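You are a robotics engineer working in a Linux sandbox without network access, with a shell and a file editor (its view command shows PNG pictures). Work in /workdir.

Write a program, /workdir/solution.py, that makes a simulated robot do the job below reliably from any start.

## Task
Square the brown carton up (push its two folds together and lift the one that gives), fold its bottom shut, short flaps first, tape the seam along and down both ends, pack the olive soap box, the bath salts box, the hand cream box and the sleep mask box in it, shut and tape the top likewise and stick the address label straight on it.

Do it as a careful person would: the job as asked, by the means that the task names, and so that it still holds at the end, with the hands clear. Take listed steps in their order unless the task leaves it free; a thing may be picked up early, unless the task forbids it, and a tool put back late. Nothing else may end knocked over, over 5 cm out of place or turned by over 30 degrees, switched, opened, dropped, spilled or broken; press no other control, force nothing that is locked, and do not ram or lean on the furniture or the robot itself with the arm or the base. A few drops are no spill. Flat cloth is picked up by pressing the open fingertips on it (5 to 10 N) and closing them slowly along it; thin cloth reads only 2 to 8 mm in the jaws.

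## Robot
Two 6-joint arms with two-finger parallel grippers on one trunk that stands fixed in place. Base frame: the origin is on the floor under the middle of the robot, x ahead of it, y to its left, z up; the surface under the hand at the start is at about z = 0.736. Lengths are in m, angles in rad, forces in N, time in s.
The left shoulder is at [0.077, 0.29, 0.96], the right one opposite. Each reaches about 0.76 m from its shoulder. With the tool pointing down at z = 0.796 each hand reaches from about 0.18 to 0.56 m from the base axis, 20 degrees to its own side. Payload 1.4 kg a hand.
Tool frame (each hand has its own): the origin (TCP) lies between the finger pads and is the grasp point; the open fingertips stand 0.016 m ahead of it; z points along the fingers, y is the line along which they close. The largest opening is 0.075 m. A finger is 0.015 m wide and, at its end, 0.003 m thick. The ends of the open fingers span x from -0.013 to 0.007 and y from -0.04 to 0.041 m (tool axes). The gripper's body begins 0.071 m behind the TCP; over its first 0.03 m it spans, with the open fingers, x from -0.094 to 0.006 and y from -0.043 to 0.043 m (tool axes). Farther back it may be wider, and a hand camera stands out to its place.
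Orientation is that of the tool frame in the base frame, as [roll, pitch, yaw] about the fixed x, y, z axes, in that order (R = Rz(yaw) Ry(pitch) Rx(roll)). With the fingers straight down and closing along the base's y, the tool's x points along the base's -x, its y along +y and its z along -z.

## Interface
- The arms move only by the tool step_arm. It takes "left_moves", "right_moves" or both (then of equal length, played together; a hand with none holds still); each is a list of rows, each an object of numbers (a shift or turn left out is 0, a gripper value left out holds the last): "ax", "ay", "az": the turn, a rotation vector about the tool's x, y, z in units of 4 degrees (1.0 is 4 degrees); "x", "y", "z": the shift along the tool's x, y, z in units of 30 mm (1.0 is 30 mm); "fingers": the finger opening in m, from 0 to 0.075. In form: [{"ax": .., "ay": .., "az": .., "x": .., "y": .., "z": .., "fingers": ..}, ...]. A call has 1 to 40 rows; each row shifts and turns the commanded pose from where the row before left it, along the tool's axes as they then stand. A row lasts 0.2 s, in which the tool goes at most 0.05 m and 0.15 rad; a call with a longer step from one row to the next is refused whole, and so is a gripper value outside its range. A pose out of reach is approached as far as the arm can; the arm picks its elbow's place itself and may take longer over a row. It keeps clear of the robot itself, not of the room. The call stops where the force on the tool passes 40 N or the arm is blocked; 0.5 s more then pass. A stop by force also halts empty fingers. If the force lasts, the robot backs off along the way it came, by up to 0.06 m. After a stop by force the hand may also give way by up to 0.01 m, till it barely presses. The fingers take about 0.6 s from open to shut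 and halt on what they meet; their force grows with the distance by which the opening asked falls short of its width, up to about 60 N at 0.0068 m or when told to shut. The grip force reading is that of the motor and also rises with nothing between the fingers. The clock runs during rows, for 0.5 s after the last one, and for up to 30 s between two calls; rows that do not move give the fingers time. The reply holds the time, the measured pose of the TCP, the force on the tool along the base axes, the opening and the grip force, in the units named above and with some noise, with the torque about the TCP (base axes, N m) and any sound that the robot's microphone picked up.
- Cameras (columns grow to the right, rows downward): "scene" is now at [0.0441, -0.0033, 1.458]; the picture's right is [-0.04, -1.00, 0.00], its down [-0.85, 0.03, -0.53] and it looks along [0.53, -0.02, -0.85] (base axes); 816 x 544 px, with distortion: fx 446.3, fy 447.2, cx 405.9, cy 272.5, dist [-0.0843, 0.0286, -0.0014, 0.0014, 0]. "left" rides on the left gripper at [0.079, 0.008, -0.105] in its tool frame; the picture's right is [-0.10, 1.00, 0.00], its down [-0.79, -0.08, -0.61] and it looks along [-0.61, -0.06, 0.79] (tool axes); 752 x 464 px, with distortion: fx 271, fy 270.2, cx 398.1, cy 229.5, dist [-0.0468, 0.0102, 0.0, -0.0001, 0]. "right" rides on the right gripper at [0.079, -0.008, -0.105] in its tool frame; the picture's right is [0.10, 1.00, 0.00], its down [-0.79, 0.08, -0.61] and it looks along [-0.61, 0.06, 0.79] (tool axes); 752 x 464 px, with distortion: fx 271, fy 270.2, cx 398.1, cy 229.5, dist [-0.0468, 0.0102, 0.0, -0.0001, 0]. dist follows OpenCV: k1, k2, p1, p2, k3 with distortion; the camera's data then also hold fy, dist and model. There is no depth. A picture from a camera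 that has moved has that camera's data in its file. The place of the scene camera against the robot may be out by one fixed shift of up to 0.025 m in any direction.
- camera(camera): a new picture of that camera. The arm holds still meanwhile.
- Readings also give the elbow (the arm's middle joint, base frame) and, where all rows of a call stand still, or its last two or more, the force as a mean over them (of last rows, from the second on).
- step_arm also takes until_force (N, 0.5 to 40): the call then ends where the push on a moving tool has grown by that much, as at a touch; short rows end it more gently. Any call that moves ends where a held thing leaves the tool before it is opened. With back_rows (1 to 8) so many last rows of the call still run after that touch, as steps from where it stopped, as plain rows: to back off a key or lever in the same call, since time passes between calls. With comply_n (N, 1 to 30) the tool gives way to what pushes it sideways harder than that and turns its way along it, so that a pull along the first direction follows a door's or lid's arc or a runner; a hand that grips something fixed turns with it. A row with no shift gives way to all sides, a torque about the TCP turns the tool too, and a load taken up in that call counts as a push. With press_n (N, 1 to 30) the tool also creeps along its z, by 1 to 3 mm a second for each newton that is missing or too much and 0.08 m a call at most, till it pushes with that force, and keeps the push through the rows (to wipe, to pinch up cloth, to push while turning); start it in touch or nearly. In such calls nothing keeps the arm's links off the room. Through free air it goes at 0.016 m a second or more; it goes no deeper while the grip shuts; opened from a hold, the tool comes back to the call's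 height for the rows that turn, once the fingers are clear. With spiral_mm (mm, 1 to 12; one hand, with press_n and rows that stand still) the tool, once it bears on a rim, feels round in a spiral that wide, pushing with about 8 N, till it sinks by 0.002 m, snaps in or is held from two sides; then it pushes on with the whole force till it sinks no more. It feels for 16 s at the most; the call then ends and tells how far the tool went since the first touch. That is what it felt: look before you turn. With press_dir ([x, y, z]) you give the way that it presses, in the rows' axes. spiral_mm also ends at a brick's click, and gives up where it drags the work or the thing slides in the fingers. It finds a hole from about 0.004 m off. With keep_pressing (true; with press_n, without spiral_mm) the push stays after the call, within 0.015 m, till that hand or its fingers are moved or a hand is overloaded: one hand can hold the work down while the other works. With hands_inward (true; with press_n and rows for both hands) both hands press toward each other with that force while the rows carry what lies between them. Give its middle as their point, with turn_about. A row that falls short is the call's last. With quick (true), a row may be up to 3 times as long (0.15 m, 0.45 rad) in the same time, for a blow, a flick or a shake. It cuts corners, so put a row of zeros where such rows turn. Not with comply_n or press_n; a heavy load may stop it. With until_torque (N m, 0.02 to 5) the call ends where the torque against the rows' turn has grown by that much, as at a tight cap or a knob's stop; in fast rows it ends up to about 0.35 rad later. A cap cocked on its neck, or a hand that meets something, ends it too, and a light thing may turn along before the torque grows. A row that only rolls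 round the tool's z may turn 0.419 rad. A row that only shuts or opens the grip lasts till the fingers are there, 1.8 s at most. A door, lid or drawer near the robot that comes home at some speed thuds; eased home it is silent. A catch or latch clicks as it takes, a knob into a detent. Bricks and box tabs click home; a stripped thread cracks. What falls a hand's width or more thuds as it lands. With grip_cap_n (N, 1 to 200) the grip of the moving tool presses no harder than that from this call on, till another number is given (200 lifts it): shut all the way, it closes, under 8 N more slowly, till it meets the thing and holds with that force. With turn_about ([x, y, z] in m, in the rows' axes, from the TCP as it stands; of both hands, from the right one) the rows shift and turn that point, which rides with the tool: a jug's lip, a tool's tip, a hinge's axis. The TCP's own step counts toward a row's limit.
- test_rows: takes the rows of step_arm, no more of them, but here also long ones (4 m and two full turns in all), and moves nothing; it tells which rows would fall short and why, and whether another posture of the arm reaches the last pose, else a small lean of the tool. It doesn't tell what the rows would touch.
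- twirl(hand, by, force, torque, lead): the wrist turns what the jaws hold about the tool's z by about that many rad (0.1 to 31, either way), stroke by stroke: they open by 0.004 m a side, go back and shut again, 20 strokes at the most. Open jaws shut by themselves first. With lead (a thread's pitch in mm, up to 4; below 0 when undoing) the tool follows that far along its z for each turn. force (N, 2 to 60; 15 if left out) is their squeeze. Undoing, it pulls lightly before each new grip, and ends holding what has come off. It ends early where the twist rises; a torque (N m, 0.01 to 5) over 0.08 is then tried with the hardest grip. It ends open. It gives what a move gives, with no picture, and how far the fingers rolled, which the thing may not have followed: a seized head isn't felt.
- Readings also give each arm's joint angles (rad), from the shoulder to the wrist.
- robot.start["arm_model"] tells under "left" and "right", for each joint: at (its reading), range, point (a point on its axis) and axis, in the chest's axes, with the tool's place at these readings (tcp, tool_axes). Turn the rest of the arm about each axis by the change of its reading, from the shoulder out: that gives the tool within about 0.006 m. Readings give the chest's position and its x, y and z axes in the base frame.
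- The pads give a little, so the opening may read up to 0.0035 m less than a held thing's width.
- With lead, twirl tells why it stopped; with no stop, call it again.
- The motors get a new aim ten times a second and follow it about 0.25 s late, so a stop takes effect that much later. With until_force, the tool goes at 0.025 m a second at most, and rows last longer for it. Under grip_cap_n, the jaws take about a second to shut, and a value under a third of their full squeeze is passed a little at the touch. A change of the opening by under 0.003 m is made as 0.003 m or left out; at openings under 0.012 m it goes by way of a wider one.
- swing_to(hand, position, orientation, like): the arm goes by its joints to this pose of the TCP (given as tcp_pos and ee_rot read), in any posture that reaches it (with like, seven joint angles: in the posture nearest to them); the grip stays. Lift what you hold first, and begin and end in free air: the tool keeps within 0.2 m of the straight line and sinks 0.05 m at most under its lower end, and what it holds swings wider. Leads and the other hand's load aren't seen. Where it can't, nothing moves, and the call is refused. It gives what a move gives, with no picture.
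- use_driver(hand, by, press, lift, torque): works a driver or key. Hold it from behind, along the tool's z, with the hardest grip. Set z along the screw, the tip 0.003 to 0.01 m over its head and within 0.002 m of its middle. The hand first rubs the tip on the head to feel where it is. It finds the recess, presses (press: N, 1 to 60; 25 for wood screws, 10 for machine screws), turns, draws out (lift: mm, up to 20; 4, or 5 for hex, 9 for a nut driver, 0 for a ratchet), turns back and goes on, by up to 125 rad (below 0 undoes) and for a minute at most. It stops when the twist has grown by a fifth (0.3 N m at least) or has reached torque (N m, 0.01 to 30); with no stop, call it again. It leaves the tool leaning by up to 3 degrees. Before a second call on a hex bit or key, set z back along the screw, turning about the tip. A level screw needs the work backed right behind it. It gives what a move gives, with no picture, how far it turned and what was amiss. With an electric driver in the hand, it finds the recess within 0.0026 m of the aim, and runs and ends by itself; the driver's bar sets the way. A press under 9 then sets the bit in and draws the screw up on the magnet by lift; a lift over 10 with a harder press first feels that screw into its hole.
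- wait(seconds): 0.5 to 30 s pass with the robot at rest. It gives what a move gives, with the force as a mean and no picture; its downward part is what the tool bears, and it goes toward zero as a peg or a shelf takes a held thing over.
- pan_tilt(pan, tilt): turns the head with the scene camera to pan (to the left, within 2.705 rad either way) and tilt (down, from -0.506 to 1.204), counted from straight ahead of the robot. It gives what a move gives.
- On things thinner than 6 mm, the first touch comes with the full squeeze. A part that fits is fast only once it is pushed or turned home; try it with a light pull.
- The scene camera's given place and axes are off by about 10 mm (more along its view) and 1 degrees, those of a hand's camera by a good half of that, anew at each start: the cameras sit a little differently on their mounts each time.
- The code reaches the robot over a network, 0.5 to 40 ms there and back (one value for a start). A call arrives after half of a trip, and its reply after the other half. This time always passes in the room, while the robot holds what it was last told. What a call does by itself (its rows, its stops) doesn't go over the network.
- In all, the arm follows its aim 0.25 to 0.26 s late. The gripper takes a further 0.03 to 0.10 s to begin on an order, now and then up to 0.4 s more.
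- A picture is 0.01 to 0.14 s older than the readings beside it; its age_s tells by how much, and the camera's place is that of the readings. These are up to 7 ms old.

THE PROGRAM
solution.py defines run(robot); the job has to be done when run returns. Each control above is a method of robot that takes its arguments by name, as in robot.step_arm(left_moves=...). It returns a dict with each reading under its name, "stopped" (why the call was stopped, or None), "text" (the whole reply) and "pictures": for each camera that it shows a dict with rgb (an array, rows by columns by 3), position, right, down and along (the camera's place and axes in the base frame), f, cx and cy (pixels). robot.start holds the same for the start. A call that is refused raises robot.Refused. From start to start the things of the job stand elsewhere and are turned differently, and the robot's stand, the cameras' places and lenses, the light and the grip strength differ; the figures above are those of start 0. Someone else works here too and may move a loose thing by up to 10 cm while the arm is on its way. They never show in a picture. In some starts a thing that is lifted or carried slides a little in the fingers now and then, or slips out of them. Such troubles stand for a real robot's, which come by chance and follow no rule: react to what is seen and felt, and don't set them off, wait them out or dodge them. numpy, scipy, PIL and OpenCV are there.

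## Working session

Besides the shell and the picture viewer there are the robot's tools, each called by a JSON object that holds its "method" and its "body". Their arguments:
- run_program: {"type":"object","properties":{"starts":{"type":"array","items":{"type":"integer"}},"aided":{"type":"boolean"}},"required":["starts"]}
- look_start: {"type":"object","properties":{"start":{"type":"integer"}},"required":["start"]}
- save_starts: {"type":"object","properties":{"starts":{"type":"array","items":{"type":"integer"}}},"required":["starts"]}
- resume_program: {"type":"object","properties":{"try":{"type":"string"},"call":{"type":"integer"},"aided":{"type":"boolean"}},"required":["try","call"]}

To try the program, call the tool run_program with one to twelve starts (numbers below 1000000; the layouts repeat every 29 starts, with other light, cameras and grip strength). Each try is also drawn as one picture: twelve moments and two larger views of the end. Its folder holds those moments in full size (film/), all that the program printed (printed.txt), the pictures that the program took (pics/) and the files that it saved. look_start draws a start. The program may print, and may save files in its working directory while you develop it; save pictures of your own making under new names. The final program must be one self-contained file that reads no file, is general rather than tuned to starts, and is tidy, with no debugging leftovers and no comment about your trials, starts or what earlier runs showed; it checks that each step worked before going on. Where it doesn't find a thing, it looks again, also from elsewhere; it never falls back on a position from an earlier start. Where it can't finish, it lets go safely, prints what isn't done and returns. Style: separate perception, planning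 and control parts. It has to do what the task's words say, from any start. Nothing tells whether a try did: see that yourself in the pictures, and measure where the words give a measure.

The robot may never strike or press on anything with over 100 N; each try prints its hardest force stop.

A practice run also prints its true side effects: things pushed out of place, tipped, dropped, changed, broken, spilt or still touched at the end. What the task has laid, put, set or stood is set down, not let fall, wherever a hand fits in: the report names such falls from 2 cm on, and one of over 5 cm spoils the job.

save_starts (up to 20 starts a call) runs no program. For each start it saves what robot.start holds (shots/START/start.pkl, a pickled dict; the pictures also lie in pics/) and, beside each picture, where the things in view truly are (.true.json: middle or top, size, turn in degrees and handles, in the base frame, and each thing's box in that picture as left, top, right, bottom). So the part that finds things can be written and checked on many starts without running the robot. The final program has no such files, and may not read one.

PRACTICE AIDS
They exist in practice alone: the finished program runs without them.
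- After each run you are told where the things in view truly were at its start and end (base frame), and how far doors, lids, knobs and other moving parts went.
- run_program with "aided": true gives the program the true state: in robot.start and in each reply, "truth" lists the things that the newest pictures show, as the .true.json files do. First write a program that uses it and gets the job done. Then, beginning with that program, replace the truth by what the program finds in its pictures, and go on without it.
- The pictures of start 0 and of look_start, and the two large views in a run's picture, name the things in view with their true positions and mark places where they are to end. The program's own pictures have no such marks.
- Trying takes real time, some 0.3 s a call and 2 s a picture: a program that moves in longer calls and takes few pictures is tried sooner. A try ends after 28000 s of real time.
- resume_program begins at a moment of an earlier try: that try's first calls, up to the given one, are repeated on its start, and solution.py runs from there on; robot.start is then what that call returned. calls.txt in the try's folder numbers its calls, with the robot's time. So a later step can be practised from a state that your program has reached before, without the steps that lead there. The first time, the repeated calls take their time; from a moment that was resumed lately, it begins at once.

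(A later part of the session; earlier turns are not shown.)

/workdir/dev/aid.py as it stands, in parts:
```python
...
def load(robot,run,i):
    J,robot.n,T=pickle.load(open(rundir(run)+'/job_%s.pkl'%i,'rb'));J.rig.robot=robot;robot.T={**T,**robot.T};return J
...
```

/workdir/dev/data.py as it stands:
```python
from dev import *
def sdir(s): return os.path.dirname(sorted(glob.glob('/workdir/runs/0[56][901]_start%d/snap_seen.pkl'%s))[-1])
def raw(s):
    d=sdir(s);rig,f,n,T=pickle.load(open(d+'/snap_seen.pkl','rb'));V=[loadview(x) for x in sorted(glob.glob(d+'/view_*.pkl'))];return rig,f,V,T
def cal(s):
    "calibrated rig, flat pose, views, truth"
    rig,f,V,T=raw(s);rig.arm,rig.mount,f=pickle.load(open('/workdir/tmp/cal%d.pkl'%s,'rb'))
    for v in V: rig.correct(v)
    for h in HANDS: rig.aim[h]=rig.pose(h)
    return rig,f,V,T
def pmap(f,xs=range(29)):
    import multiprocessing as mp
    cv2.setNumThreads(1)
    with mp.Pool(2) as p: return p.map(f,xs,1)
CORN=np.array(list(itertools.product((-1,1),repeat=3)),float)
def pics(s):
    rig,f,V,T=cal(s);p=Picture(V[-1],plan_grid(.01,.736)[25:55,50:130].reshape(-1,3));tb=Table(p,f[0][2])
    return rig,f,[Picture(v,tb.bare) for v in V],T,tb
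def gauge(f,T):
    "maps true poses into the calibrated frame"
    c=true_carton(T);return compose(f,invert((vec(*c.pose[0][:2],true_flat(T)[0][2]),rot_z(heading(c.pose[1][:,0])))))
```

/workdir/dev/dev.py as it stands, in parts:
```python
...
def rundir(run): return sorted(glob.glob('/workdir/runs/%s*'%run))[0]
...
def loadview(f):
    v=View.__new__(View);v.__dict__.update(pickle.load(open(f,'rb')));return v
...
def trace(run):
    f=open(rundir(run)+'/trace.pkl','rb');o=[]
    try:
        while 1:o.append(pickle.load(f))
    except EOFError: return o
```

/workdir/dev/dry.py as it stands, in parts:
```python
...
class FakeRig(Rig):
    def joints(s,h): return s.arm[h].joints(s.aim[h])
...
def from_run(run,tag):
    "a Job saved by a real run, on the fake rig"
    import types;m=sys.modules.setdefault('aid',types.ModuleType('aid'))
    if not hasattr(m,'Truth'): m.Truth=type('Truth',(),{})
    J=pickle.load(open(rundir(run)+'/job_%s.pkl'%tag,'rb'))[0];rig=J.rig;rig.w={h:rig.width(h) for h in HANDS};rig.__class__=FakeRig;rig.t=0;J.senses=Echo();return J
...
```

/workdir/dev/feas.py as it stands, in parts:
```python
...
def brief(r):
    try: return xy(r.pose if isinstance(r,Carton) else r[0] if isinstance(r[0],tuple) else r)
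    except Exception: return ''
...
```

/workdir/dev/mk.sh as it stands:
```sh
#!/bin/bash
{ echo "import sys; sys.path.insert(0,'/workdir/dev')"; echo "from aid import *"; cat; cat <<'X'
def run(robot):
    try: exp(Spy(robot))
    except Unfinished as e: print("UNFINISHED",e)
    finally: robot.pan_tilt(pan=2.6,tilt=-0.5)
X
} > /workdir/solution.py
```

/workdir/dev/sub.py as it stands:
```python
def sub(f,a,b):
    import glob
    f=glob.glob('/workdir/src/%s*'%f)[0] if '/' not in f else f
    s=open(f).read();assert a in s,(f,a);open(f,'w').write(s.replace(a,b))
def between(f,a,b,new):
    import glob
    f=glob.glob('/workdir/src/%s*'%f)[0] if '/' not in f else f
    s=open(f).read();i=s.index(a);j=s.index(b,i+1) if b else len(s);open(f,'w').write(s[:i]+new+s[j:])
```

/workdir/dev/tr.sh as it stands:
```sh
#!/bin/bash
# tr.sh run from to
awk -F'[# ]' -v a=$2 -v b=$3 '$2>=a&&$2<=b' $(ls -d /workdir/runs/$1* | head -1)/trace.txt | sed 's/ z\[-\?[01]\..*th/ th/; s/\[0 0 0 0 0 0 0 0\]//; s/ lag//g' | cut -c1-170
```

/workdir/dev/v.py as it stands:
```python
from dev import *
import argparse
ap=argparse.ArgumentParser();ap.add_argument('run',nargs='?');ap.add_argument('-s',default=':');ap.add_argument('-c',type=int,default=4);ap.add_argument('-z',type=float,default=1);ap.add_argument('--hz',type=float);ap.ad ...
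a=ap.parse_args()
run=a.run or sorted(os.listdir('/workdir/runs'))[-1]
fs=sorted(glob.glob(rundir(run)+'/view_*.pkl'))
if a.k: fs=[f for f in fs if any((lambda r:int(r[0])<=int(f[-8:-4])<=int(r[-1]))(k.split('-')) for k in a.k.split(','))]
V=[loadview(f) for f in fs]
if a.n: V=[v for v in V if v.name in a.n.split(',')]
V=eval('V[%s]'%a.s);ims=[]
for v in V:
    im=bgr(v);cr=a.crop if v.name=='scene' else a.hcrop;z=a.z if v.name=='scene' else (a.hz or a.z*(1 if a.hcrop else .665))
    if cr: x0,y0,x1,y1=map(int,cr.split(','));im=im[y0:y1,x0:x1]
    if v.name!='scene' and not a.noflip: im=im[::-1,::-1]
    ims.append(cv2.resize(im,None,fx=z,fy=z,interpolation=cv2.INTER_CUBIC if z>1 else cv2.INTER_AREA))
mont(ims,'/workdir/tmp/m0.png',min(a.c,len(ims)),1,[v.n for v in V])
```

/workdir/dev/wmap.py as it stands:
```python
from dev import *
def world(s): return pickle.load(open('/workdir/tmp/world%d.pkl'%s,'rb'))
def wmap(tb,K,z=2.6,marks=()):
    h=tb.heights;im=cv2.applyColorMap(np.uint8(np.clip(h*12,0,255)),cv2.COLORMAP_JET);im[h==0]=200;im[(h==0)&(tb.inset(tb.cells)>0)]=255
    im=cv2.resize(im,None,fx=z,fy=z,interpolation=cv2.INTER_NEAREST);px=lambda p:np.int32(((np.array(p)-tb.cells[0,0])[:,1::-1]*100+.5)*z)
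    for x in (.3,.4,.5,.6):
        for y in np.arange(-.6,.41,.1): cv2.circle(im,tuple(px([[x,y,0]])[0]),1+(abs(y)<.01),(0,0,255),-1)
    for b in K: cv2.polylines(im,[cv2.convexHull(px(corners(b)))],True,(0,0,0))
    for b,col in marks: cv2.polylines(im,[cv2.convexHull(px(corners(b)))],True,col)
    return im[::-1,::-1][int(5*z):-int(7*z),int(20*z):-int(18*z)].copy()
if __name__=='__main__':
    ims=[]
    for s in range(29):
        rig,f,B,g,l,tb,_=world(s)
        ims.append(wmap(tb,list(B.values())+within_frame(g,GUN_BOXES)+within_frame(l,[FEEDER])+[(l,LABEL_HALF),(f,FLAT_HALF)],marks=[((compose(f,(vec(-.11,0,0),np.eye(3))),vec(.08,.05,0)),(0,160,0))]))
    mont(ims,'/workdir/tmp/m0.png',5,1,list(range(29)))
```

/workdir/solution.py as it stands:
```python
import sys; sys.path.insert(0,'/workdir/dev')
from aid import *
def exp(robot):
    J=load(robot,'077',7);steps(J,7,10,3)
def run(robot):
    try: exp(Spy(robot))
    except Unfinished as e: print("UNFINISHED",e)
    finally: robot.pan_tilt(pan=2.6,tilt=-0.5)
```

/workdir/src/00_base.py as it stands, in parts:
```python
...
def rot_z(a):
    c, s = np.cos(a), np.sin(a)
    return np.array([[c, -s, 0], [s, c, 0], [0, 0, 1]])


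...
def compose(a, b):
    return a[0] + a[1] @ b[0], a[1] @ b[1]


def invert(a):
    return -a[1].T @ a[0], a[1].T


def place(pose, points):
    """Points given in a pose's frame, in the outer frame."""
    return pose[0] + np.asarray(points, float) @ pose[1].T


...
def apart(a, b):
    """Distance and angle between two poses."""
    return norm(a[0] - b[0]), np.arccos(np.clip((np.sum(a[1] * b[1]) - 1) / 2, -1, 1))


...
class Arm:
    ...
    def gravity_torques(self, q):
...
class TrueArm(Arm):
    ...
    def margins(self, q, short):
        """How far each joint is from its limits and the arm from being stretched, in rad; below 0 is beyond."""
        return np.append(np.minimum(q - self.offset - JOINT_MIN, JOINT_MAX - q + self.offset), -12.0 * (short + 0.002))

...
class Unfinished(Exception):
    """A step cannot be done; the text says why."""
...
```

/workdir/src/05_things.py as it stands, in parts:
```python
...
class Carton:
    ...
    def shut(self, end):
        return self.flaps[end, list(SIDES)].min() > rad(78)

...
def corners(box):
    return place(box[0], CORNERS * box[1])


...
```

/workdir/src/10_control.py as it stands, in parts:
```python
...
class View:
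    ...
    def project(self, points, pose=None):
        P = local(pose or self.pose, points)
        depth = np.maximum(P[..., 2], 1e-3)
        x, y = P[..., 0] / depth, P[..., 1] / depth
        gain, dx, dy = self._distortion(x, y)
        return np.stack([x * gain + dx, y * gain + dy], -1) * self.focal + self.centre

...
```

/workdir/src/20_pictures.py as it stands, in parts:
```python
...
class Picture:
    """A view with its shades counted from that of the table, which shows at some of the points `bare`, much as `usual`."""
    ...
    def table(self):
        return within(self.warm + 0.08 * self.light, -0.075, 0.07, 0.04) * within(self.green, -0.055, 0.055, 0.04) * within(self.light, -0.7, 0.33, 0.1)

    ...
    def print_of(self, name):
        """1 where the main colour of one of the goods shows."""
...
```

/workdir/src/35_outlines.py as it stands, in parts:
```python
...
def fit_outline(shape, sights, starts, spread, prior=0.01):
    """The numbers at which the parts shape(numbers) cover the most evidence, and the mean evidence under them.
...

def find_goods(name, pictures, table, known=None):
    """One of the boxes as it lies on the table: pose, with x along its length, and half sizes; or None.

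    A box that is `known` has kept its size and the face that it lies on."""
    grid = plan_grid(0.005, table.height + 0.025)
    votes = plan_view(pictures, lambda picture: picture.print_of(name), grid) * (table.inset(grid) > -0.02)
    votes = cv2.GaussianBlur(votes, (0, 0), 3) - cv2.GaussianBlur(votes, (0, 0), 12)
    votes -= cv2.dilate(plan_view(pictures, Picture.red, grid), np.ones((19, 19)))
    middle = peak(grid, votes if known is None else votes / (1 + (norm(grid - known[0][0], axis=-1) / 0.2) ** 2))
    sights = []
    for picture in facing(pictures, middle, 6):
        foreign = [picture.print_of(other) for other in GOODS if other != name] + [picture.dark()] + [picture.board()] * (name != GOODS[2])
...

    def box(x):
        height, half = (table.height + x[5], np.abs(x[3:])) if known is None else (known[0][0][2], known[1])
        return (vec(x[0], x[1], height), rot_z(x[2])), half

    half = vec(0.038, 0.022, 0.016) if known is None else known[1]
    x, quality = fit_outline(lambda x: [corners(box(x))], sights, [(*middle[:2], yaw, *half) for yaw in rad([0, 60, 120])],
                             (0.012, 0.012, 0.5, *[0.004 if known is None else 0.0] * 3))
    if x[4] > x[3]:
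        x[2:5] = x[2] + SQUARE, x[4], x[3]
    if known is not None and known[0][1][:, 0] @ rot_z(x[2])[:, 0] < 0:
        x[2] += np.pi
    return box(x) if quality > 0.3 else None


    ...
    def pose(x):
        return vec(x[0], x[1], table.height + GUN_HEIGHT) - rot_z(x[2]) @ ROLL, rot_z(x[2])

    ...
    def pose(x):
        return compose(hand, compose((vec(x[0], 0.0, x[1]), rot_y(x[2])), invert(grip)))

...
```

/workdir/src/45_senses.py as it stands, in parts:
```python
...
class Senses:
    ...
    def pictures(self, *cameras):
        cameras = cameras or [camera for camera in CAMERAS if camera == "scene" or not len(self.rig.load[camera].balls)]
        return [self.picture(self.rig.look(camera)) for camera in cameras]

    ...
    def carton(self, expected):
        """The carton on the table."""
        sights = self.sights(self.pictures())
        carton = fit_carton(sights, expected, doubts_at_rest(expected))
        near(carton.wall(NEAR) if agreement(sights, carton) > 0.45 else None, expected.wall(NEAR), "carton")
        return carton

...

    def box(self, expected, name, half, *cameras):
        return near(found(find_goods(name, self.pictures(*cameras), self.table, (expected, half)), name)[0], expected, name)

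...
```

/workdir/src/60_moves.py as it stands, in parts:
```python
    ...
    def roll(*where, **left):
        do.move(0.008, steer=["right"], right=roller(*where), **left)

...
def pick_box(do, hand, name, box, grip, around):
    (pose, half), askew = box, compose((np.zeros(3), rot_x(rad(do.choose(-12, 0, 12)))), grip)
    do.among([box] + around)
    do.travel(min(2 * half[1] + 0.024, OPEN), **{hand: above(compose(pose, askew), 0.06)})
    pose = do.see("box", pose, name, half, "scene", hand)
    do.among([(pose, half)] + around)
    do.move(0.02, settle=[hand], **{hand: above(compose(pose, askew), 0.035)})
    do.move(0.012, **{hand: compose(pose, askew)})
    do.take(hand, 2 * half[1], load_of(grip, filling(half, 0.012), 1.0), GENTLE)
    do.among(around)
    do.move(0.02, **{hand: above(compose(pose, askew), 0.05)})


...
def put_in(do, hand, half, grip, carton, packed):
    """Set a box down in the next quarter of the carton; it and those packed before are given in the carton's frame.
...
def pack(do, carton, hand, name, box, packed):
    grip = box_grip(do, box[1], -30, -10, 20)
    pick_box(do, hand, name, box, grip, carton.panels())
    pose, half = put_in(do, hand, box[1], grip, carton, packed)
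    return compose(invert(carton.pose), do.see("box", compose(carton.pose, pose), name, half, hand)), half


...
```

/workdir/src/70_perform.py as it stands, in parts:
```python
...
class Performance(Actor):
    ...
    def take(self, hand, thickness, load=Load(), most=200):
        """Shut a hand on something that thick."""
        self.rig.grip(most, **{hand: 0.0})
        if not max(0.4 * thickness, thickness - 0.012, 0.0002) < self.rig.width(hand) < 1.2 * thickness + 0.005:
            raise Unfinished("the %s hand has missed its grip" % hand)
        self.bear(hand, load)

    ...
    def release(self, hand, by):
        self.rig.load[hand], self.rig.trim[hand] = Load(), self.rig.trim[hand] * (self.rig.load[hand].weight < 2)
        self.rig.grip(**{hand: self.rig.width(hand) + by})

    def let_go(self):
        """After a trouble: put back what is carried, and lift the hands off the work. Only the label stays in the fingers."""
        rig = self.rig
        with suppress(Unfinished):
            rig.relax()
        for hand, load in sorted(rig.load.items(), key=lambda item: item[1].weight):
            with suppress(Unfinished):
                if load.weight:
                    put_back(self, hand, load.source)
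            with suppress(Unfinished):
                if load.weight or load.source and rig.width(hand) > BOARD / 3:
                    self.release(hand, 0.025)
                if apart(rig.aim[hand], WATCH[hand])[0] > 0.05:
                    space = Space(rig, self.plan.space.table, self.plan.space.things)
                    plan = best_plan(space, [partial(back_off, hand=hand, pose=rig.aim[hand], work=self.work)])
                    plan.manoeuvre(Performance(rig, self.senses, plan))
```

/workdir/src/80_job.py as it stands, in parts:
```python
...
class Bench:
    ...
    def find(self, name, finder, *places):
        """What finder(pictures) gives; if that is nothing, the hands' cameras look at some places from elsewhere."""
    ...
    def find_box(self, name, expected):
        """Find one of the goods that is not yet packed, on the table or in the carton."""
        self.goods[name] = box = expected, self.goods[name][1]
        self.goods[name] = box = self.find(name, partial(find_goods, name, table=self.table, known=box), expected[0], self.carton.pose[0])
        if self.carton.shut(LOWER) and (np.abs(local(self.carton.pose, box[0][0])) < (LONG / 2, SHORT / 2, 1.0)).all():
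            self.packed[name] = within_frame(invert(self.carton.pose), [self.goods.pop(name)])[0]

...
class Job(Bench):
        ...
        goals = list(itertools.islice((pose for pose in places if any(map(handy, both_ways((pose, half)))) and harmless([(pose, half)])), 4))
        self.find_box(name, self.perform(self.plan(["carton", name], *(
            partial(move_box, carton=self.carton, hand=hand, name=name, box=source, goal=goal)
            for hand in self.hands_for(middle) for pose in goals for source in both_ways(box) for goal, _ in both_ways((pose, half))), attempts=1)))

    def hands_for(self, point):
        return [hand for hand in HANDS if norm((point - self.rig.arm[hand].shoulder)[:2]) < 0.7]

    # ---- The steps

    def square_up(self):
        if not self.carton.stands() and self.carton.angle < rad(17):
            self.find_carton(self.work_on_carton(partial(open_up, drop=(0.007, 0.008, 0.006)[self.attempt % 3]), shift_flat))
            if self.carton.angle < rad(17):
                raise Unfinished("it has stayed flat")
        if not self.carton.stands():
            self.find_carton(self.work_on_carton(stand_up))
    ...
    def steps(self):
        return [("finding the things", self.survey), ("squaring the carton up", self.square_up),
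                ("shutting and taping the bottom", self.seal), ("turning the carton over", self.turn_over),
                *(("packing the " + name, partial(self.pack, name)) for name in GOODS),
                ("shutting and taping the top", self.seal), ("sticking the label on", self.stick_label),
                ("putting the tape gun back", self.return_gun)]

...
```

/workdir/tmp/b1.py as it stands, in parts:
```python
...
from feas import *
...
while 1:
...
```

{"method": "resume_program", "body": {"try": "077_start14", "call": 442, "aided": true}}

```text
start 14: the program ran to its end; ended at 899 s after 95 calls; force stops 0; side effects: supply mask is still touched; picture: runs/078_start14/film.png
truly, at the start (base frame, m): brown carton middle [0.415, -0.135, 0.743], turned -92.0 degrees; olive soap box middle [0.365, 0.076, 0.757], turned 79.0 degrees; brown carton inside top [0.371, -0.133, 0.824], turned -92.0 degrees; bath salts box middle [0.437, 0.221, 0.763], turned 77.0 degrees; hand cream box middle [0.474, 0.082, 0.757], turned 60.0 degrees; sleep mask box middle [0.337, 0.208, 0.755], turned 159.0 degrees; address label middle [0.608, 0.067, 0.816], turned -90.0 degrees; brown carton left bottom flap middle [0.329, -0.101, 0.749], turned to 0.0 degrees (shut 90.0, open 0.0); brown carton front bottom flap middle [0.324, -0.131, 0.743], turned to 0.0 degrees (shut 90.0, open 0.0); brown carton left wall middle [0.416, -0.104, 0.749], turned to 2.0 degrees (shut 90.0, open 0.0); brown carton back bottom flap middle [0.318, -0.291, 0.752], turned to 0.0 degrees (shut 90.0, open 0.0); brown carton back wall middle [0.409, -0.294, 0.752], turned to 178.0 degrees (shut 90.0, open 0.0); brown carton left top flap middle [0.504, -0.108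, 0.749], turned to 0.0 degrees (shut 90.0, open 0.0); twine spool middle [0.407, 0.32, 0.786], turned -87.0 degrees; brown carton front top flap middle [0.507, -0.138, 0.743], turned to 0.0 degrees (shut 90.0, open 0.0); brown carton back top flap middle [0.5, -0.298, 0.752], turned to 0.0 degrees (shut 90.0, open 0.0)
truly, at the end (base frame, m): brown carton middle [0.503, -0.133, 0.793], turned -89.0 degrees; bath salts box middle [0.466, -0.174, 0.77], turned -89.0 degrees; hand cream box middle [0.396, -0.084, 0.764], turned 90.0 degrees; sleep mask box middle [0.336, -0.513, 1.056], turned 179.0 degrees; address label middle [0.608, 0.067, 0.816], turned -90.0 degrees; red tape gun middle [0.467, -0.576, 0.77], turned 37.0 degrees; brown carton right top flap middle [0.424, -0.246, 0.881], turned to 0.7 degrees (shut 90.0, open 0.0); brown carton right wall middle [0.424, -0.247, 0.793], turned to 89.8 degrees (shut 90.0, open 0.0); brown carton back top flap middle [0.34, -0.137, 0.885], turned to 1.3 degrees (shut 90.0, open 0.0); note pad middle [0.462, -0.748, 0.747], turned -95.0 degrees; brown carton left top flap middle [0.419, -0.024, 0.881], turned to 1.5 degrees (shut 90.0, open 0.0); brown carton right bottom flap middle [0.423, -0.206, 0.747], turned to 89.9 degrees (shut 90.0, open 0.0); brown carton front top flap middle [0.504, -0.133, 0.885], turned to -0.7 degrees (shut 90.0, open 0.0); brown carton back wall middle [0.34, -0.137, 0.793], turned to 90.2 degrees (shut 90.0, open 0.0)
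truly, parts that move: brown carton left bottom flap turns from 90 (shut) to 0 (open) degrees: 0 at the start, 0 to 89.9 on the way, 89.9 at the end; brown carton front bottom flap turns from 90 (shut) to 0 (open) degrees: 0 at the start, 0 to 90.2 on the way, 90.2 at the end; brown carton left wall turns from 90 (shut) to 0 (open) degrees: 2 at the start, 2 to 89.8 on the way, 89.8 at the end; brown carton back bottom flap turns from 90 (shut) to 0 (open) degrees: 0 at the start, 0 to 90.2 on the way, 90.2 at the end; brown carton back wall turns from 90 (shut) to 0 (open) degrees: 178 at the start, 90.2 to 178 on the way, 90.2 at the end; brown carton left top flap turns from 90 (shut) to 0 (open) degrees: 0 at the start, 0 to 1.5 on the way, 1.5 at the end; brown carton front top flap turns from 90 (shut) to 0 (open) degrees: 0 at the start, -0.7 to 0 on the way, -0.7 at the end; brown carton back top flap turns from 90 (shut) to 0 (open) degrees: 0 at the start, 0 to 1.3 on the way, 1.3 at the end
> #442 pack (0.05 -0.02 -180) 
Trouble with packing the sleep mask box: the right hand has missed its grip.
#462 find carton d[-1 -1 0] r[0 0 -1] th90 up[3 0 1 13] lo[88 90 89 90] ERR d[-1 0 -2] r[0 1 0] th0 up[2 0 2 12] lo[0 1 0 0] ag0.87
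#495 find box d[85 -762 244] r[0 0 -41] FAILED
Trouble with packing the sleep mask box: the sleep mask box is not to be seen.
#500 find carton d[0 -1 1] r[0 0 0] th90 up[4 1 1 13] lo[88 90 89 90] ERR d[-1 -2 -1] r[0 1 0] th0 up[2 0 2 12] lo[0 1 0 0] ag0.83
#533 find box d[83 -763 243] r[0 0 -41] FAILED
Trouble with packing the sleep mask box: the sleep mask box is not to be seen.
== step end at call 536 t 896 cpu 11
```

```bash
cd /workdir && dev/tr.sh 078 442 460 | cut -c1-90; python3 tmp/b1.py 078 449 458 sleep; python3 dev/v.py 078 -k 445-462 -c 3
```

```text
#443 pick_box:512 r[-5 -3 1] P[1 1 0] w75.1 C[421 -135 794] y-89 th90 [90 0 90 90 -1 1 1 2
#444 pick_box:512 r[-3 0 2] P[1 1 -1] w75.1 C[421 -135 793] y-89 th90 [90 0 90 90 0 0 1 2]
#445 pick_box:512 r[-3 -9 -24] P[-2 0 4] w75.1 C[421 -135 793] y-89 th90 [90 0 90 90 0 0 1
#446 pick_box:512 r[3 5 26] P[0 -1 1] w75.1 C[421 -135 793] y-89 th90 [90 0 90 90 0 0 1 2]
#448 box d[5 -4 0] r[0 0 -3] ERR d[5 -3 1] r[0 0 -1]
#449 pick_box:515 r[-6 -16 -9] P[-1 -2 2] w75.1 C[421 -135 794] y-89 th90 [0 90 0 90 -1 0 
#450 pick_box:515 r[-5 -17 -11] P[0 -3 -4] w75.1 C[421 -135 794] y-89 th90 [0 90 0 90 -1 0
#451 pick_box:515 r[-7 -17 -12] P[2 -4 -10] w75.1 C[421 -135 794] y-89 th90 [0 90 0 90 -1 
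#452 pick_box:516 r[-1 -3 7] P[2 -1 -9] w74.7 C[421 -135 794] y-89 th90 [0 90 0 90 -1 0 1 
#453 pick_box:517 r[-7 -19 2] P[3 0 -8] w28.1 C[421 -135 794] y-89 th90 [0 90 0 90 -1 0 1 
#454 perform:146 l[0 0 0] P[0 0 0] w0.0 r[1 3 11] P[1 0 -2] w27.4 C[421 -135 794] y-89 th9
#455 back_off:647 r[-2 -2 1] P[0 -1 1] w27.4 C[421 -135 794] y-89 th90 [0 90 0 90 -1 0 1 2
#456 rest:34 l[3 0 -2] P[-1 0 1] w0.0 C[421 -135 794] y-89 th90 [0 90 0 90 -1 0 1 2]
#457 rest:34 r[-2 -2 -3] P[2 1 0] w27.4 C[421 -135 794] y-89 th90 [0 90 0 0 -1 1 1 2]
#458 rest:34 r[-3 0 -6] P[2 0 0] w27.4 C[421 -135 794] y-89 th90 [0 90 0 0 -1 1 1 2]
#459 rest:34 r[-3 0 -6] P[2 0 0] w27.4 C[421 -135 794] y-89 th90 [0 90 0 0 -1 1 1 2]
449 pick_box:515 right box [337. 209. 755.] [81. 54. 28.] tip in box [ 6. 15. 19.] y [ 0.02  0.99 -0.12] z [-0.24 -0.11 -0.96] w75.1 ['right_grip_force: 0.1']
450 pick_box:515 right box [337. 208. 755.] [81. 54. 28.] tip in box [ 5. 15. 17.] y [ 0.02  0.99 -0.12] z [-0.25 -0.11 -0.96] w75.1 ['right_grip_force: 0.0']
451 pick_box:515 right box [337. 208. 755.] [81. 54. 28.] tip in box [ 6. 15. 16.] y [ 0.01  0.99 -0.11] z [-0.27 -0.1  -0.96] w75.1 ['right_grip_force: 0.1']
452 pick_box:516 right box [342. 223. 768.] [81. 54. 28.] tip in box [  6.  15. -13.] y [ 0.03  0.99 -0.17] z [-0.28 -0.15 -0.95] w74.7 ['right_grip_force: 0.0']
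453 pick_box:517 right box [331. 188. 768.] [81. 54. 28.] tip in box [  8.  -4. -18.] y [ 0.03  0.99 -0.1 ] z [-0.27 -0.08 -0.96] w28.1 ['right_grip_force: 8.9']
454 perform:146 right box [331. 190. 778.] [81. 54. 28.] tip in box [  7.  -5. -17.] y [ 0.02  0.99 -0.11] z [-0.27 -0.1  -0.96] w27.4 ['right_grip_force: 13.0']
455 back_off:647 right box [327. 185. 777.] [81. 54. 28.] tip in box [  8.  -4. -17.] y [ 0.    1.   -0.09] z [-0.26 -0.09 -0.96] w27.4 ['right_grip_force: 12.8']
456 rest:34 right box [327. 185. 777.] [81. 54. 28.] tip in box [  9.  -3. -16.] y [ 0.    1.   -0.09] z [-0.26 -0.08 -0.96] w27.4 ['right_grip_force: 12.9']
457 rest:34 right box [ 393. -398. 1139.] [81. 54. 28.] tip in box [ -1.  16. -21.] y [0.16 0.83 0.54] z [-0.49  0.54 -0.68] w27.4 ['right_grip_force: 12.4']
458 rest:34 right box [ 339. -513. 1056.] [81. 54. 28.] tip in box [-11. -10. -19.] y [-0.31  0.87 -0.38] z [-0.76 -0.47 -0.45] w27.4 ['right_grip_force: 12.8']
```

View /workdir/tmp/m0.png

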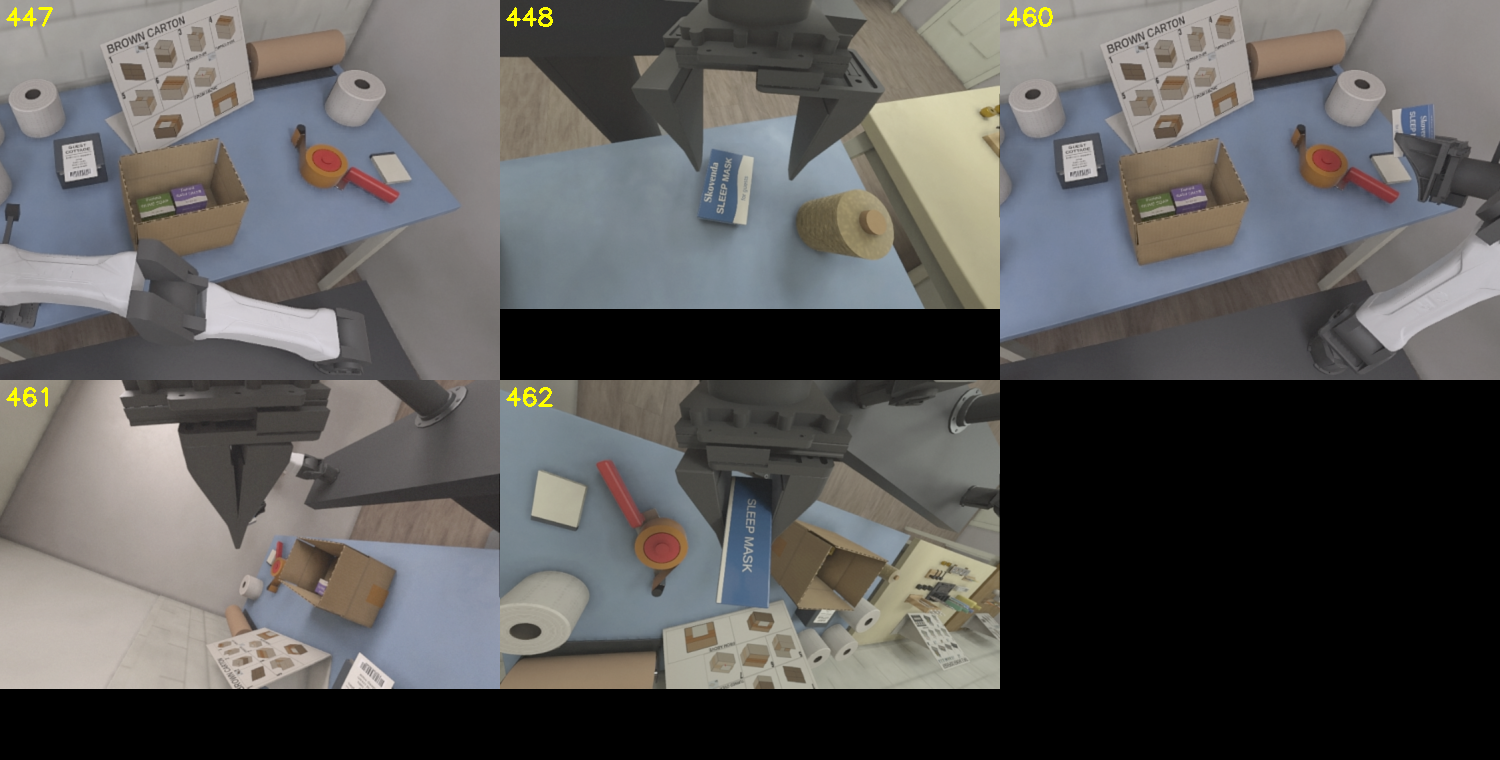

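```bash
cd /workdir && cat > tmp/j1.py <<'E'
import sys; sys.path.insert(0,'/workdir/dev')
from dry import *
run,a,b,h=sys.argv[1],int(sys.argv[2]),int(sys.argv[3]),sys.argv[4]
J=from_run(run,glob.glob(rundir(run)+'/job_*')[0].split('job_')[-1][:-4]);A=J.rig.arm[h]
f=open(rundir(run)+'/trace.pkl','rb')
while 1:
    try: d=pickle.load(f)
    except EOFError: break
    if a<=d['n']<=b:
        q=A.joints(d['aim'][h]);print(d['n'],d['t'],np.round(q,2),np.round((A.joints(d['pose'][h])-q)*1000),np.round(A.gravity_torques(q),1))
E
python3 tmp/j1.py 078 443 452 right; python3 tmp/j1.py 073 333 341 right
```

```text
443 739.7 [ 0.94  0.77  0.7   1.41  1.23 -0.9 ] [ 4. -2. -2. 20. -3.  8.] [0.  9.5 4.4 0.3 0.2 0. ]
444 742.3 [ 1.25  1.29  0.48  1.2   1.81 -1.55] [  4.   3. -16.  20.  -2.   4.] [ 0.  11.5  4.6  0.2 -0.1 -0. ]
445 743.0 [ 1.25  1.29  0.48  1.2   1.81 -1.55] [ -1.  10.  66. -33.  -2.  -1.] [ 0.  11.5  4.6  0.2 -0.1 -0. ]
446 743.8 [ 1.25  1.29  0.48  1.2   1.81 -1.55] [ -2. -61.  27. -13.   2.  -0.] [ 0.  11.5  4.6  0.2 -0.1 -0. ]
449 745.4 [ 1.26  1.45  0.24  1.29  1.82 -1.49] [  3. -75. 184. -51.   5.   1.] [ 0.  11.7  4.5  0.2 -0.1  0. ]
450 746.4 [ 1.26  1.45  0.24  1.29  1.82 -1.49] [  1. -55. 150. -29.   7.   0.] [ 0.  11.7  4.5  0.2 -0.1  0. ]
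451 747.3 [ 1.26  1.45  0.24  1.29  1.82 -1.49] [ 12. -30. 114. -10.  36.  -0.] [ 0.  11.7  4.5  0.2 -0.1  0. ]
452 748.4 [ 1.26  1.46  0.36  1.16  1.82 -1.49] [ 13.  18. -52.  50.  41.   3.] [ 0.  11.7  4.5  0.2 -0.1 -0. ]
333 535.5 [ 0.99  1.15  0.67  1.3   1.64 -0.36] [ 17. -30.  71. -37. -18.   8.] [ 0.  11.   4.4  0.  -0.   0. ]
334 536.3 [ 0.99  1.15  0.67  1.3   1.64 -0.36] [ 3. -6. 16. -1.  1. -3.] [ 0.  11.   4.4  0.  -0.   0. ]
335 537.0 [ 0.99  1.15  0.67  1.3   1.64 -0.36] [-5.  1. -1.  5. -0. -0.] [ 0.  11.   4.4  0.  -0.   0. ]
338 538.3 [ 0.99  1.2   0.66  1.25  1.64 -0.36] [ -2.   5. -16.   4.   4.   6.] [ 0.  11.1  4.4  0.  -0.   0. ]
339 539.1 [ 0.99  1.2   0.66  1.25  1.64 -0.36] [-1.  9. 15. -2. -3. -4.] [ 0.  11.1  4.4  0.  -0.   0. ]
340 539.8 [ 0.99  1.2   0.66  1.25  1.64 -0.36] [  1. -12.   6.  -7.   0.   5.] [ 0.  11.1  4.4  0.  -0.   0. ]
341 541.0 [ 0.99  1.23  0.74  1.14  1.64 -0.36] [  3.  -3. -21.  19.   0.   5.] [ 0.  11.1  4.3  0.  -0.  -0. ]
```

```bash
cd /workdir && cat > tmp/e.py <<'E'
import sys; sys.path.insert(0,'/workdir/dev')
from sub import *
sub('00','-12.0 * (short + 0.002)','-10.0 * (short + 0.004)')
between('80','    def hands_for(self, point):','    # ---- The steps','''    def hands_for(self, point):
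        """The hands that reach a point on the table with ease, or else the nearer one."""
        distances = {hand: norm((point - self.rig.arm[hand].shoulder)[:2]) for hand in HANDS}
        return [hand for hand in HANDS if distances[hand] < max(0.52, min(distances.values()) + 0.03)]

''')
sub('70','''            raise Unfinished("the %s hand has missed its grip" % hand)''','''            self.release(hand, 0.025)
            raise Unfinished("the %s hand has missed its grip" % hand)''')
sub('35','def find_goods(name, pictures, table, known=None):','def find_goods(name, pictures, table, known=None, tumbled=False):')
sub('35','A box that is `known` has kept its size and the face that it lies on.','A box that is `known` has kept its size and, unless it may have `tumbled`, the face that it lies on.')
between('35','''    def box(x):
        height, half''','''    if x[4] > x[3]:''','''    half, floor = (vec(0.038, 0.022, 0.016), table.height) if known is None else (known[1], known[0][0][2] - known[1][2])

    def box(x):
        return (vec(x[0], x[1], floor + x[5]), rot_z(x[2])), np.abs(x[3:])

    starts = [(*middle[:2], yaw, *np.roll(half, face)) for face in range(3 if tumbled else 1) for yaw in rad([0, 60, 120])]
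    x, quality = fit_outline(lambda x: [corners(box(x))], sights, starts, (0.012, 0.012, 0.5, *[0.004 if known is None else 0.0] * 3))
''')
between('80','''        """Find one of the goods that is not yet packed''','''        if self.carton.shut(LOWER) and''','''        """Find one of the goods that is not yet packed, on the table or in the carton; if it has moved, from close by."""
        self.goods[name] = known = expected, self.goods[name][1]

        def finder(pictures):
            close = len(pictures) > len(CAMERAS)
            box = find_goods(name, pictures, self.table, known, tumbled=close)
            self.goods[name] = box or known
            return box if close or box and apart(box[0], expected)[0] < 0.012 else None

        self.goods[name] = box = self.find(name, finder, expected[0], self.carton.pose[0])
''')
E
python3 tmp/e.py; sed -i 's/^    try: return xy(r.pose/    try: return xy(r.pose/' dev/feas.py
```

```text
(no output)
```

{"method": "resume_program", "body": {"try": "077_start14", "call": 442, "aided": true}}

```text
start 14: the program ran to its end; ended at 910 s after 109 calls; force stops 0; side effects: none; picture: runs/079_start14/film.png
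truly, at the start (base frame, m): brown carton middle [0.415, -0.135, 0.743], turned -92.0 degrees; olive soap box middle [0.365, 0.076, 0.757], turned 79.0 degrees; brown carton inside top [0.371, -0.133, 0.824], turned -92.0 degrees; bath salts box middle [0.437, 0.221, 0.763], turned 77.0 degrees; hand cream box middle [0.474, 0.082, 0.757], turned 60.0 degrees; sleep mask box middle [0.337, 0.208, 0.755], turned 159.0 degrees; address label middle [0.608, 0.067, 0.816], turned -90.0 degrees; brown carton left bottom flap middle [0.329, -0.101, 0.749], turned to 0.0 degrees (shut 90.0, open 0.0); brown carton front bottom flap middle [0.324, -0.131, 0.743], turned to 0.0 degrees (shut 90.0, open 0.0); brown carton left wall middle [0.416, -0.104, 0.749], turned to 2.0 degrees (shut 90.0, open 0.0); brown carton back bottom flap middle [0.318, -0.291, 0.752], turned to 0.0 degrees (shut 90.0, open 0.0); brown carton back wall middle [0.409, -0.294, 0.752], turned to 178.0 degrees (shut 90.0, open 0.0); brown carton left top flap middle [0.504, -0.108, 0.749], turned to 0.0 degrees (shut 90.0, open 0.0); twine spool middle [0.407, 0.32, 0.786], turned -87.0 degrees; brown carton front top flap middle [0.507, -0.138, 0.743], turned to 0.0 degrees (shut 90.0, open 0.0); brown carton back top flap middle [0.5, -0.298, 0.752], turned to 0.0 degrees (shut 90.0, open 0.0)
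truly, at the end (base frame, m): brown carton middle [0.503, -0.133, 0.793], turned -89.0 degrees; olive soap box middle [0.463, -0.092, 0.764], turned -88.0 degrees; bath salts box middle [0.468, -0.175, 0.77], turned -92.0 degrees; hand cream box middle [0.396, -0.084, 0.764], turned 90.0 degrees; sleep mask box middle [0.403, -0.182, 0.762], turned 92.0 degrees; address label middle [0.608, 0.067, 0.816], turned -90.0 degrees; red tape gun middle [0.467, -0.576, 0.77], turned 37.0 degrees; brown carton right top flap middle [0.424, -0.248, 0.881], turned to -1.4 degrees (shut 90.0, open 0.0); brown carton right wall middle [0.424, -0.247, 0.793], turned to 89.8 degrees (shut 90.0, open 0.0); note pad middle [0.462, -0.748, 0.747], turned -95.0 degrees; brown carton back top flap middle [0.34, -0.137, 0.885], turned to 1.3 degrees (shut 90.0, open 0.0); brown carton left top flap middle [0.419, -0.024, 0.881], turned to 1.0 degrees (shut 90.0, open 0.0); brown carton right bottom flap middle [0.423, -0.206, 0.747], turned to 89.9 degrees (shut 90.0, open 0.0); brown carton front top flap middle [0.504, -0.133, 0.885], turned to -0.7 degrees (shut 90.0, open 0.0); twine spool middle [0.407, 0.32, 0.786], turned -87.0 degrees
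truly, parts that move: brown carton left bottom flap turns from 90 (shut) to 0 (open) degrees: 0 at the start, 0 to 89.9 on the way, 89.9 at the end; brown carton front bottom flap turns from 90 (shut) to 0 (open) degrees: 0 at the start, 0 to 90.2 on the way, 90.2 at the end; brown carton left wall turns from 90 (shut) to 0 (open) degrees: 2 at the start, 2 to 89.8 on the way, 89.8 at the end; brown carton back bottom flap turns from 90 (shut) to 0 (open) degrees: 0 at the start, 0 to 90.2 on the way, 90.2 at the end; brown carton back wall turns from 90 (shut) to 0 (open) degrees: 178 at the start, 90.2 to 178 on the way, 90.2 at the end; brown carton left top flap turns from 90 (shut) to 0 (open) degrees: 0 at the start, 0 to 1.5 on the way, 1 at the end; brown carton front top flap turns from 90 (shut) to 0 (open) degrees: 0 at the start, -0.7 to 0 on the way, -0.7 at the end; brown carton back top flap turns from 90 (shut) to 0 (open) degrees: 0 at the start, 0 to 1.3 on the way, 1.3 at the end
> #442 move_box (0.38 0.05 -22) 
> #459 pack (0.05 -0.02 -180) 1 put_box:536 r.work, 1 put_box:537 r.work
#481 box d[0 -2 0] r[0 1 0] FAILED
Trouble with packing the sleep mask box: the sleep mask box is not to be seen.
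#488 find carton d[0 -2 0] r[0 0 -1] th90 up[3 -1 1 12] lo[88 90 89 90] ERR d[-1 0 -3] r[0 0 0] th-0 up[2 0 2 11] lo[0 1 0 0] ag0.90
#516 find box d[111 -207 6] r[0 0 -66] FAILED
Trouble with packing the sleep mask box: the sleep mask box is not to be seen.
#547 find box d[111 -207 6] r[0 0 -66] FAILED
Trouble with packing the sleep mask box: the sleep mask box is not to be seen.
== step end at call 550 t 907 cpu 14
```

```bash
cd /workdir && python3 dev/v.py 079 -k 481-516 -c 5 -z 0.4; cat src/20_pictures.py | sed -n 1,125p | grep -v '^\s*$'
```

```text
# ======================================================================================
# Perception: colours, the table and what stands on it
# ======================================================================================
def sample(image, pixels):
    """An image's values at pixels of any shape."""
    flat = np.clip(np.reshape(pixels, (-1, 2)), -10, 1e4).astype(np.float32)
    padded = np.zeros((len(flat) // 256 * 256 + 256, 2), np.float32)
    padded[:len(flat)] = flat
    values = cv2.remap(image, padded.reshape(-1, 256, 2), None, cv2.INTER_LINEAR, borderValue=0)
    return values.reshape((-1,) + image.shape[2:])[:len(flat)].reshape(np.shape(pixels)[:-1] + image.shape[2:])
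def log_colours(view, blur=0.7):
    return np.log(cv2.GaussianBlur(view.rgb.astype(np.float32), (0, 0), blur) + 6)
def shades(view, blur=0.9):
    """Brightness, warmth and greenness of each pixel, on a log scale, so that a colour cast only shifts them."""
    return log_colours(view, blur) @ np.float32([(1 / 3, 1, -0.5), (1 / 3, 0, 1), (1 / 3, -1, -0.5)])
def likeness(colours, colour, hue=0.09, light=0.35):
    """1 where log colours are like a colour, falling to 0; differences in brightness count less."""
    difference = colours - np.float32(colour)
    brightness = difference.mean(-1)
    tint = norm(difference - brightness[..., None], axis=-1)
    return np.exp(-0.5 * ((tint / hue) ** 2 + (brightness / light) ** 2)).astype(np.float32)
def within(values, low, high, soft):
    """1 between two bounds and 0 outside, with slopes that wide."""
    return np.clip(np.minimum(values - low, high - values) / soft + 0.5, 0, 1).astype(np.float32)
def coarse_rays(view):
    """The rays through every fourth pixel of a picture."""
    rows, columns = view.rgb.shape[:2]
    rays = view.rays(np.stack(np.meshgrid(np.arange(1.5, columns, 4), np.arange(1.5, rows, 4)), -1))
    return rays / norm(rays, axis=-1, keepdims=True)
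def unhidden(view):
    """1 where a picture shows the room and not the arms."""
    rays = coarse_rays(view)
    mask = np.ones(rays.shape[:2], np.float32)
    for hand, (centres, radii) in view.balls.items():
        first = len(hand_balls(0)) if hand == view.name else 0
        to = centres[first:] - view.pose[0]
        mask *= (rays @ to.T < np.sqrt(np.maximum(np.sum(to ** 2, 1) - (radii[first:] + 0.006) ** 2, 0))).all(-1)
    mask = cv2.resize(mask, view.rgb.shape[1::-1], interpolation=cv2.INTER_NEAREST)
    if view.name != "scene":
        pose, width = view.hands[view.name], view.widths[view.name]
        body = [(x, y, z) for x in (-0.09, 0.004) for y in (-0.05, 0.05) for z in (-0.09, -0.066)]
        parts = [body] + [[(x, s * (width / 2 + y), z) for x, y, z in (
            (0.012, -0.005, 0.022), (0.012, 0.011, 0.022), (0.0, 0.042, -0.06), (0.0, -0.005, -0.07),
            (-0.08, -0.005, -0.07), (-0.015, -0.005, 0.016))] for s in (-1, 1)]
        for part in parts:
            corners = np.clip(view.project(place(pose, part)), -2000, 2000).astype(np.int32)
            cv2.fillConvexPoly(mask, cv2.convexHull(corners), 0)
    mask[:3] = mask[-3:] = mask[:, :3] = mask[:, -3:] = 0
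    return mask
def plan_grid(pitch, height):
    """Points of a level grid over all that the arms reach."""
    x, y = np.meshgrid(np.arange(0.1, 1.0, pitch), np.arange(-1.0, 0.7, pitch), indexing="ij")
    return np.stack([x, y, np.full_like(x, height)], -1)
def coolest_common(values):
    """Of some shades, the coolest that is common: that of the table top."""
    bins = np.arange(-1.5, 1.5, 0.02)
    counts = ndimage.gaussian_filter1d(np.histogram(values[:, 1], bins)[0].astype(float), 2)
    peaks = (counts == ndimage.maximum_filter1d(counts, 5)) & (counts > 0.25 * counts.max())
    return np.median(values[np.abs(values[:, 1] - bins[peaks.argmax()]) < 0.1], 0)
class Picture:
    """A view with its shades counted from that of the table, which shows at some of the points `bare`, much as `usual`."""
    def __init__(self, view, bare, usual=None):
        self.view, self.open, plain = view, unhidden(view), shades(view)
        pixels = view.project(bare)
        values = sample(plain, pixels)[sample(self.open, pixels) > 0.99]
        values = values if usual is None else values[(np.abs(values - usual) < (0.3, 0.07, 0.04)).all(1)]
        self.base = coolest_common(values) if len(values) > 40 else np.zeros(3) if usual is None else usual
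        self.light, self.warm, self.green = np.moveaxis(plain - np.float32(self.base), -1, 0).copy()
    def table(self):
        return within(self.warm + 0.08 * self.light, -0.075, 0.07, 0.04) * within(self.green, -0.055, 0.055, 0.04) * within(self.light, -0.7, 0.33, 0.1)
    def board(self):
        return within(self.warm, 0.42, 2.0, 0.2) * within(self.green, -0.15, 0.25, 0.1)
    def white(self):
        return within(self.warm, 0.1, 0.4, 0.05) * within(self.green, -0.09, 0.09, 0.04) * within(self.light, 0.1, 3.0, 0.2)
    def dark(self):
        return within(self.warm, 0.05, 0.25, 0.04) * within(self.green, -0.09, 0.09, 0.04) * within(self.light, -3.0, -0.3, 0.15)
    def red(self):
        return within(self.warm, 0.5, 4.0, 0.2) * within(self.green, -2.0, -0.15, 0.1)
    def orange(self):
        return within(self.warm, 0.88, 4.0, 0.15) * within(self.green, -0.15, 2.0, 0.1)
    def print_of(self, name):
        """1 where the main colour of one of the goods shows."""
        warm, green = self.warm, self.green
        margins = ((green - 0.12, green - 0.33 * warm - 0.02),
                   (-0.11 - green, 0.3 - warm, -green + 0.5 * warm - 0.05),
                   (warm - 0.6, 0.3 * (green + 0.1 * self.light - 0.13), 0.33 * warm - green),
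                   (-0.1 - warm, green - 0.5 * warm + 0.03))[GOODS.index(name)]
        return within(np.min(margins, 0), 0.0, 9.0, 0.03)
class Table:
    """The table top's height and outline, and the room that is taken by whatever stands on it."""
    CELL, LEVELS = 0.01, 30
    def __init__(self, picture, height):
```

View /workdir/tmp/m0.png

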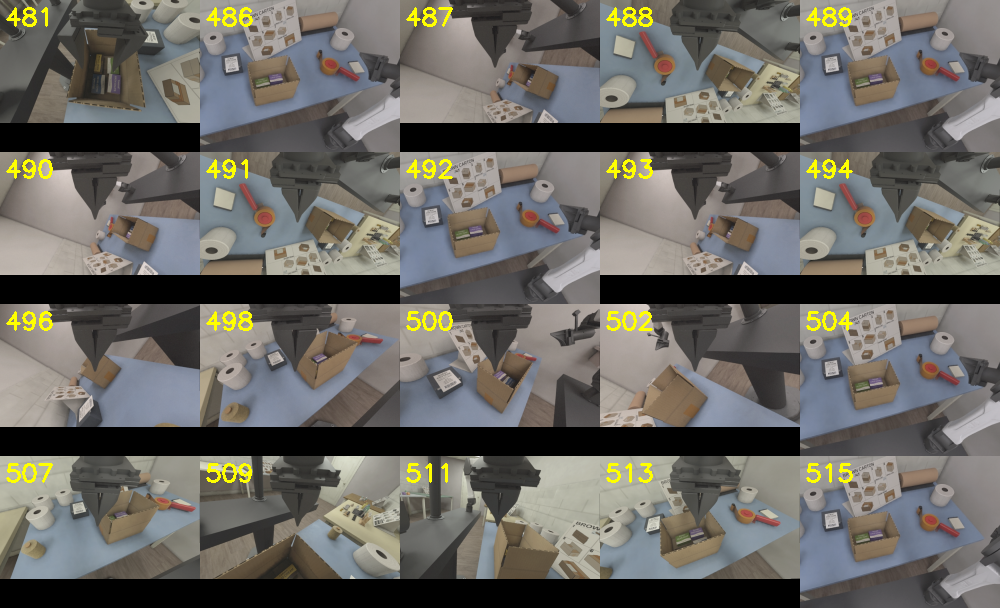

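```bash
cd /workdir && cat > tmp/g1.py <<'E'
import sys; sys.path.insert(0,'/workdir/dev')
from dry import *
run,n=sys.argv[1],int(sys.argv[2])
J=from_run(run,'end');S=pickle.load(open(rundir(run)+'/sense_%04d.pkl'%n,'rb'))
v=loadview(rundir(run)+'/view_%04d.pkl'%n);p=Picture(v,J.table.bare,S['usual'][v.name]);print(p.base,S['usual'])
m=np.zeros(v.rgb.shape)
for g,c in zip(GOODS,((0,1,0),(1,0,1),(1,1,0),(0,.4,1))): m+=p.print_of(g)[...,None]*c
m=np.uint8(np.clip(m*255+60*(1-p.open[...,None]),0,255));im=np.uint8(np.clip(v.rgb*2.,0,255))
px=v.project(corners((S['expected'],S['details'][1])));cv2.polylines(m,[cv2.convexHull(np.int32(px))],True,(255,0,0))
for dy in(-.015,0,.015):
    u=v.project(place(S['expected'],(0,dy,.014))).astype(int);print([round(float(a[u[1]-2:u[1]+3,u[0]-2:u[0]+3].mean()),2) for a in(p.light,p.warm,p.green)],v.rgb[u[1],u[0]])
cv2.imwrite('/workdir/tmp/m0.png',np.hstack([im[:,180:620],m[:,180:620]])[...,::-1])
E
python3 tmp/g1.py 079 481
```

```text
[ 4.5849 -0.1961  0.0251] {'scene': array([ 4.6338, -0.3031, -0.0394], dtype=float32), 'left': array([ 4.7522, -0.2061, -0.0334], dtype=float32), 'right': array([ 4.7153, -0.1967,  0.0228], dtype=float32)}
[-0.47, 0.41, 0.01] [66 60 49]
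[-1.04, 0.14, -0.01] [22 23 24]
[-1.02, 0.2, -0.01] [40 39 37]
```

View /workdir/tmp/m0.png

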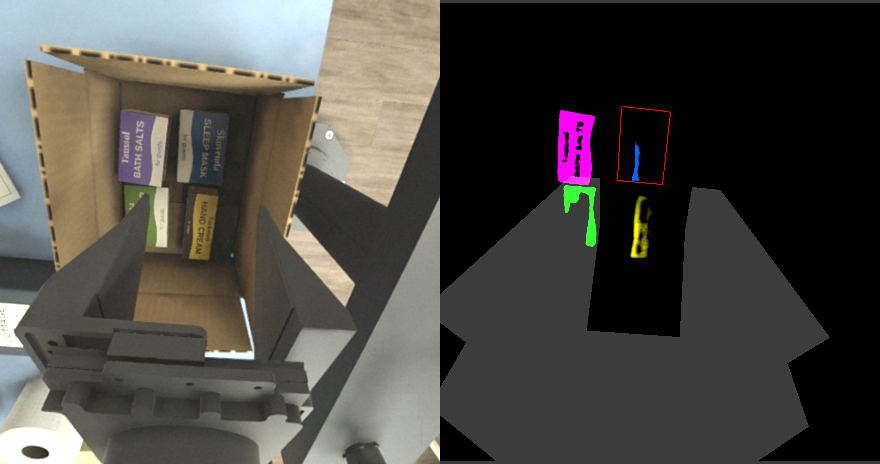

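```bash
cd /workdir && cat > tmp/e.py <<'E'
import sys; sys.path.insert(0,'/workdir/dev')
from sub import *
sub('60','''    pose, half = put_in(do, hand, box[1], grip, carton, packed)
    return compose(invert(carton.pose), do.see("box", compose(carton.pose, pose), name, half, hand)), half
''','''    return put_in(do, hand, box[1], grip, carton, packed)
''')
sub('60','do.see("box", pose, name, half, "scene", hand)','do.see("box", pose, name, half, hand)')
sub('45','half, *cameras):','half, hand):')
sub('45','find_goods(name, self.pictures(*cameras),','find_goods(name, self.pictures("scene", hand),')
E
python3 tmp/e.py; dev/mk.sh <<'E'
def exp(robot):
    J=load(robot,'079','c459');steps(J,7,10,2)
E
```

```text
(no output)
```

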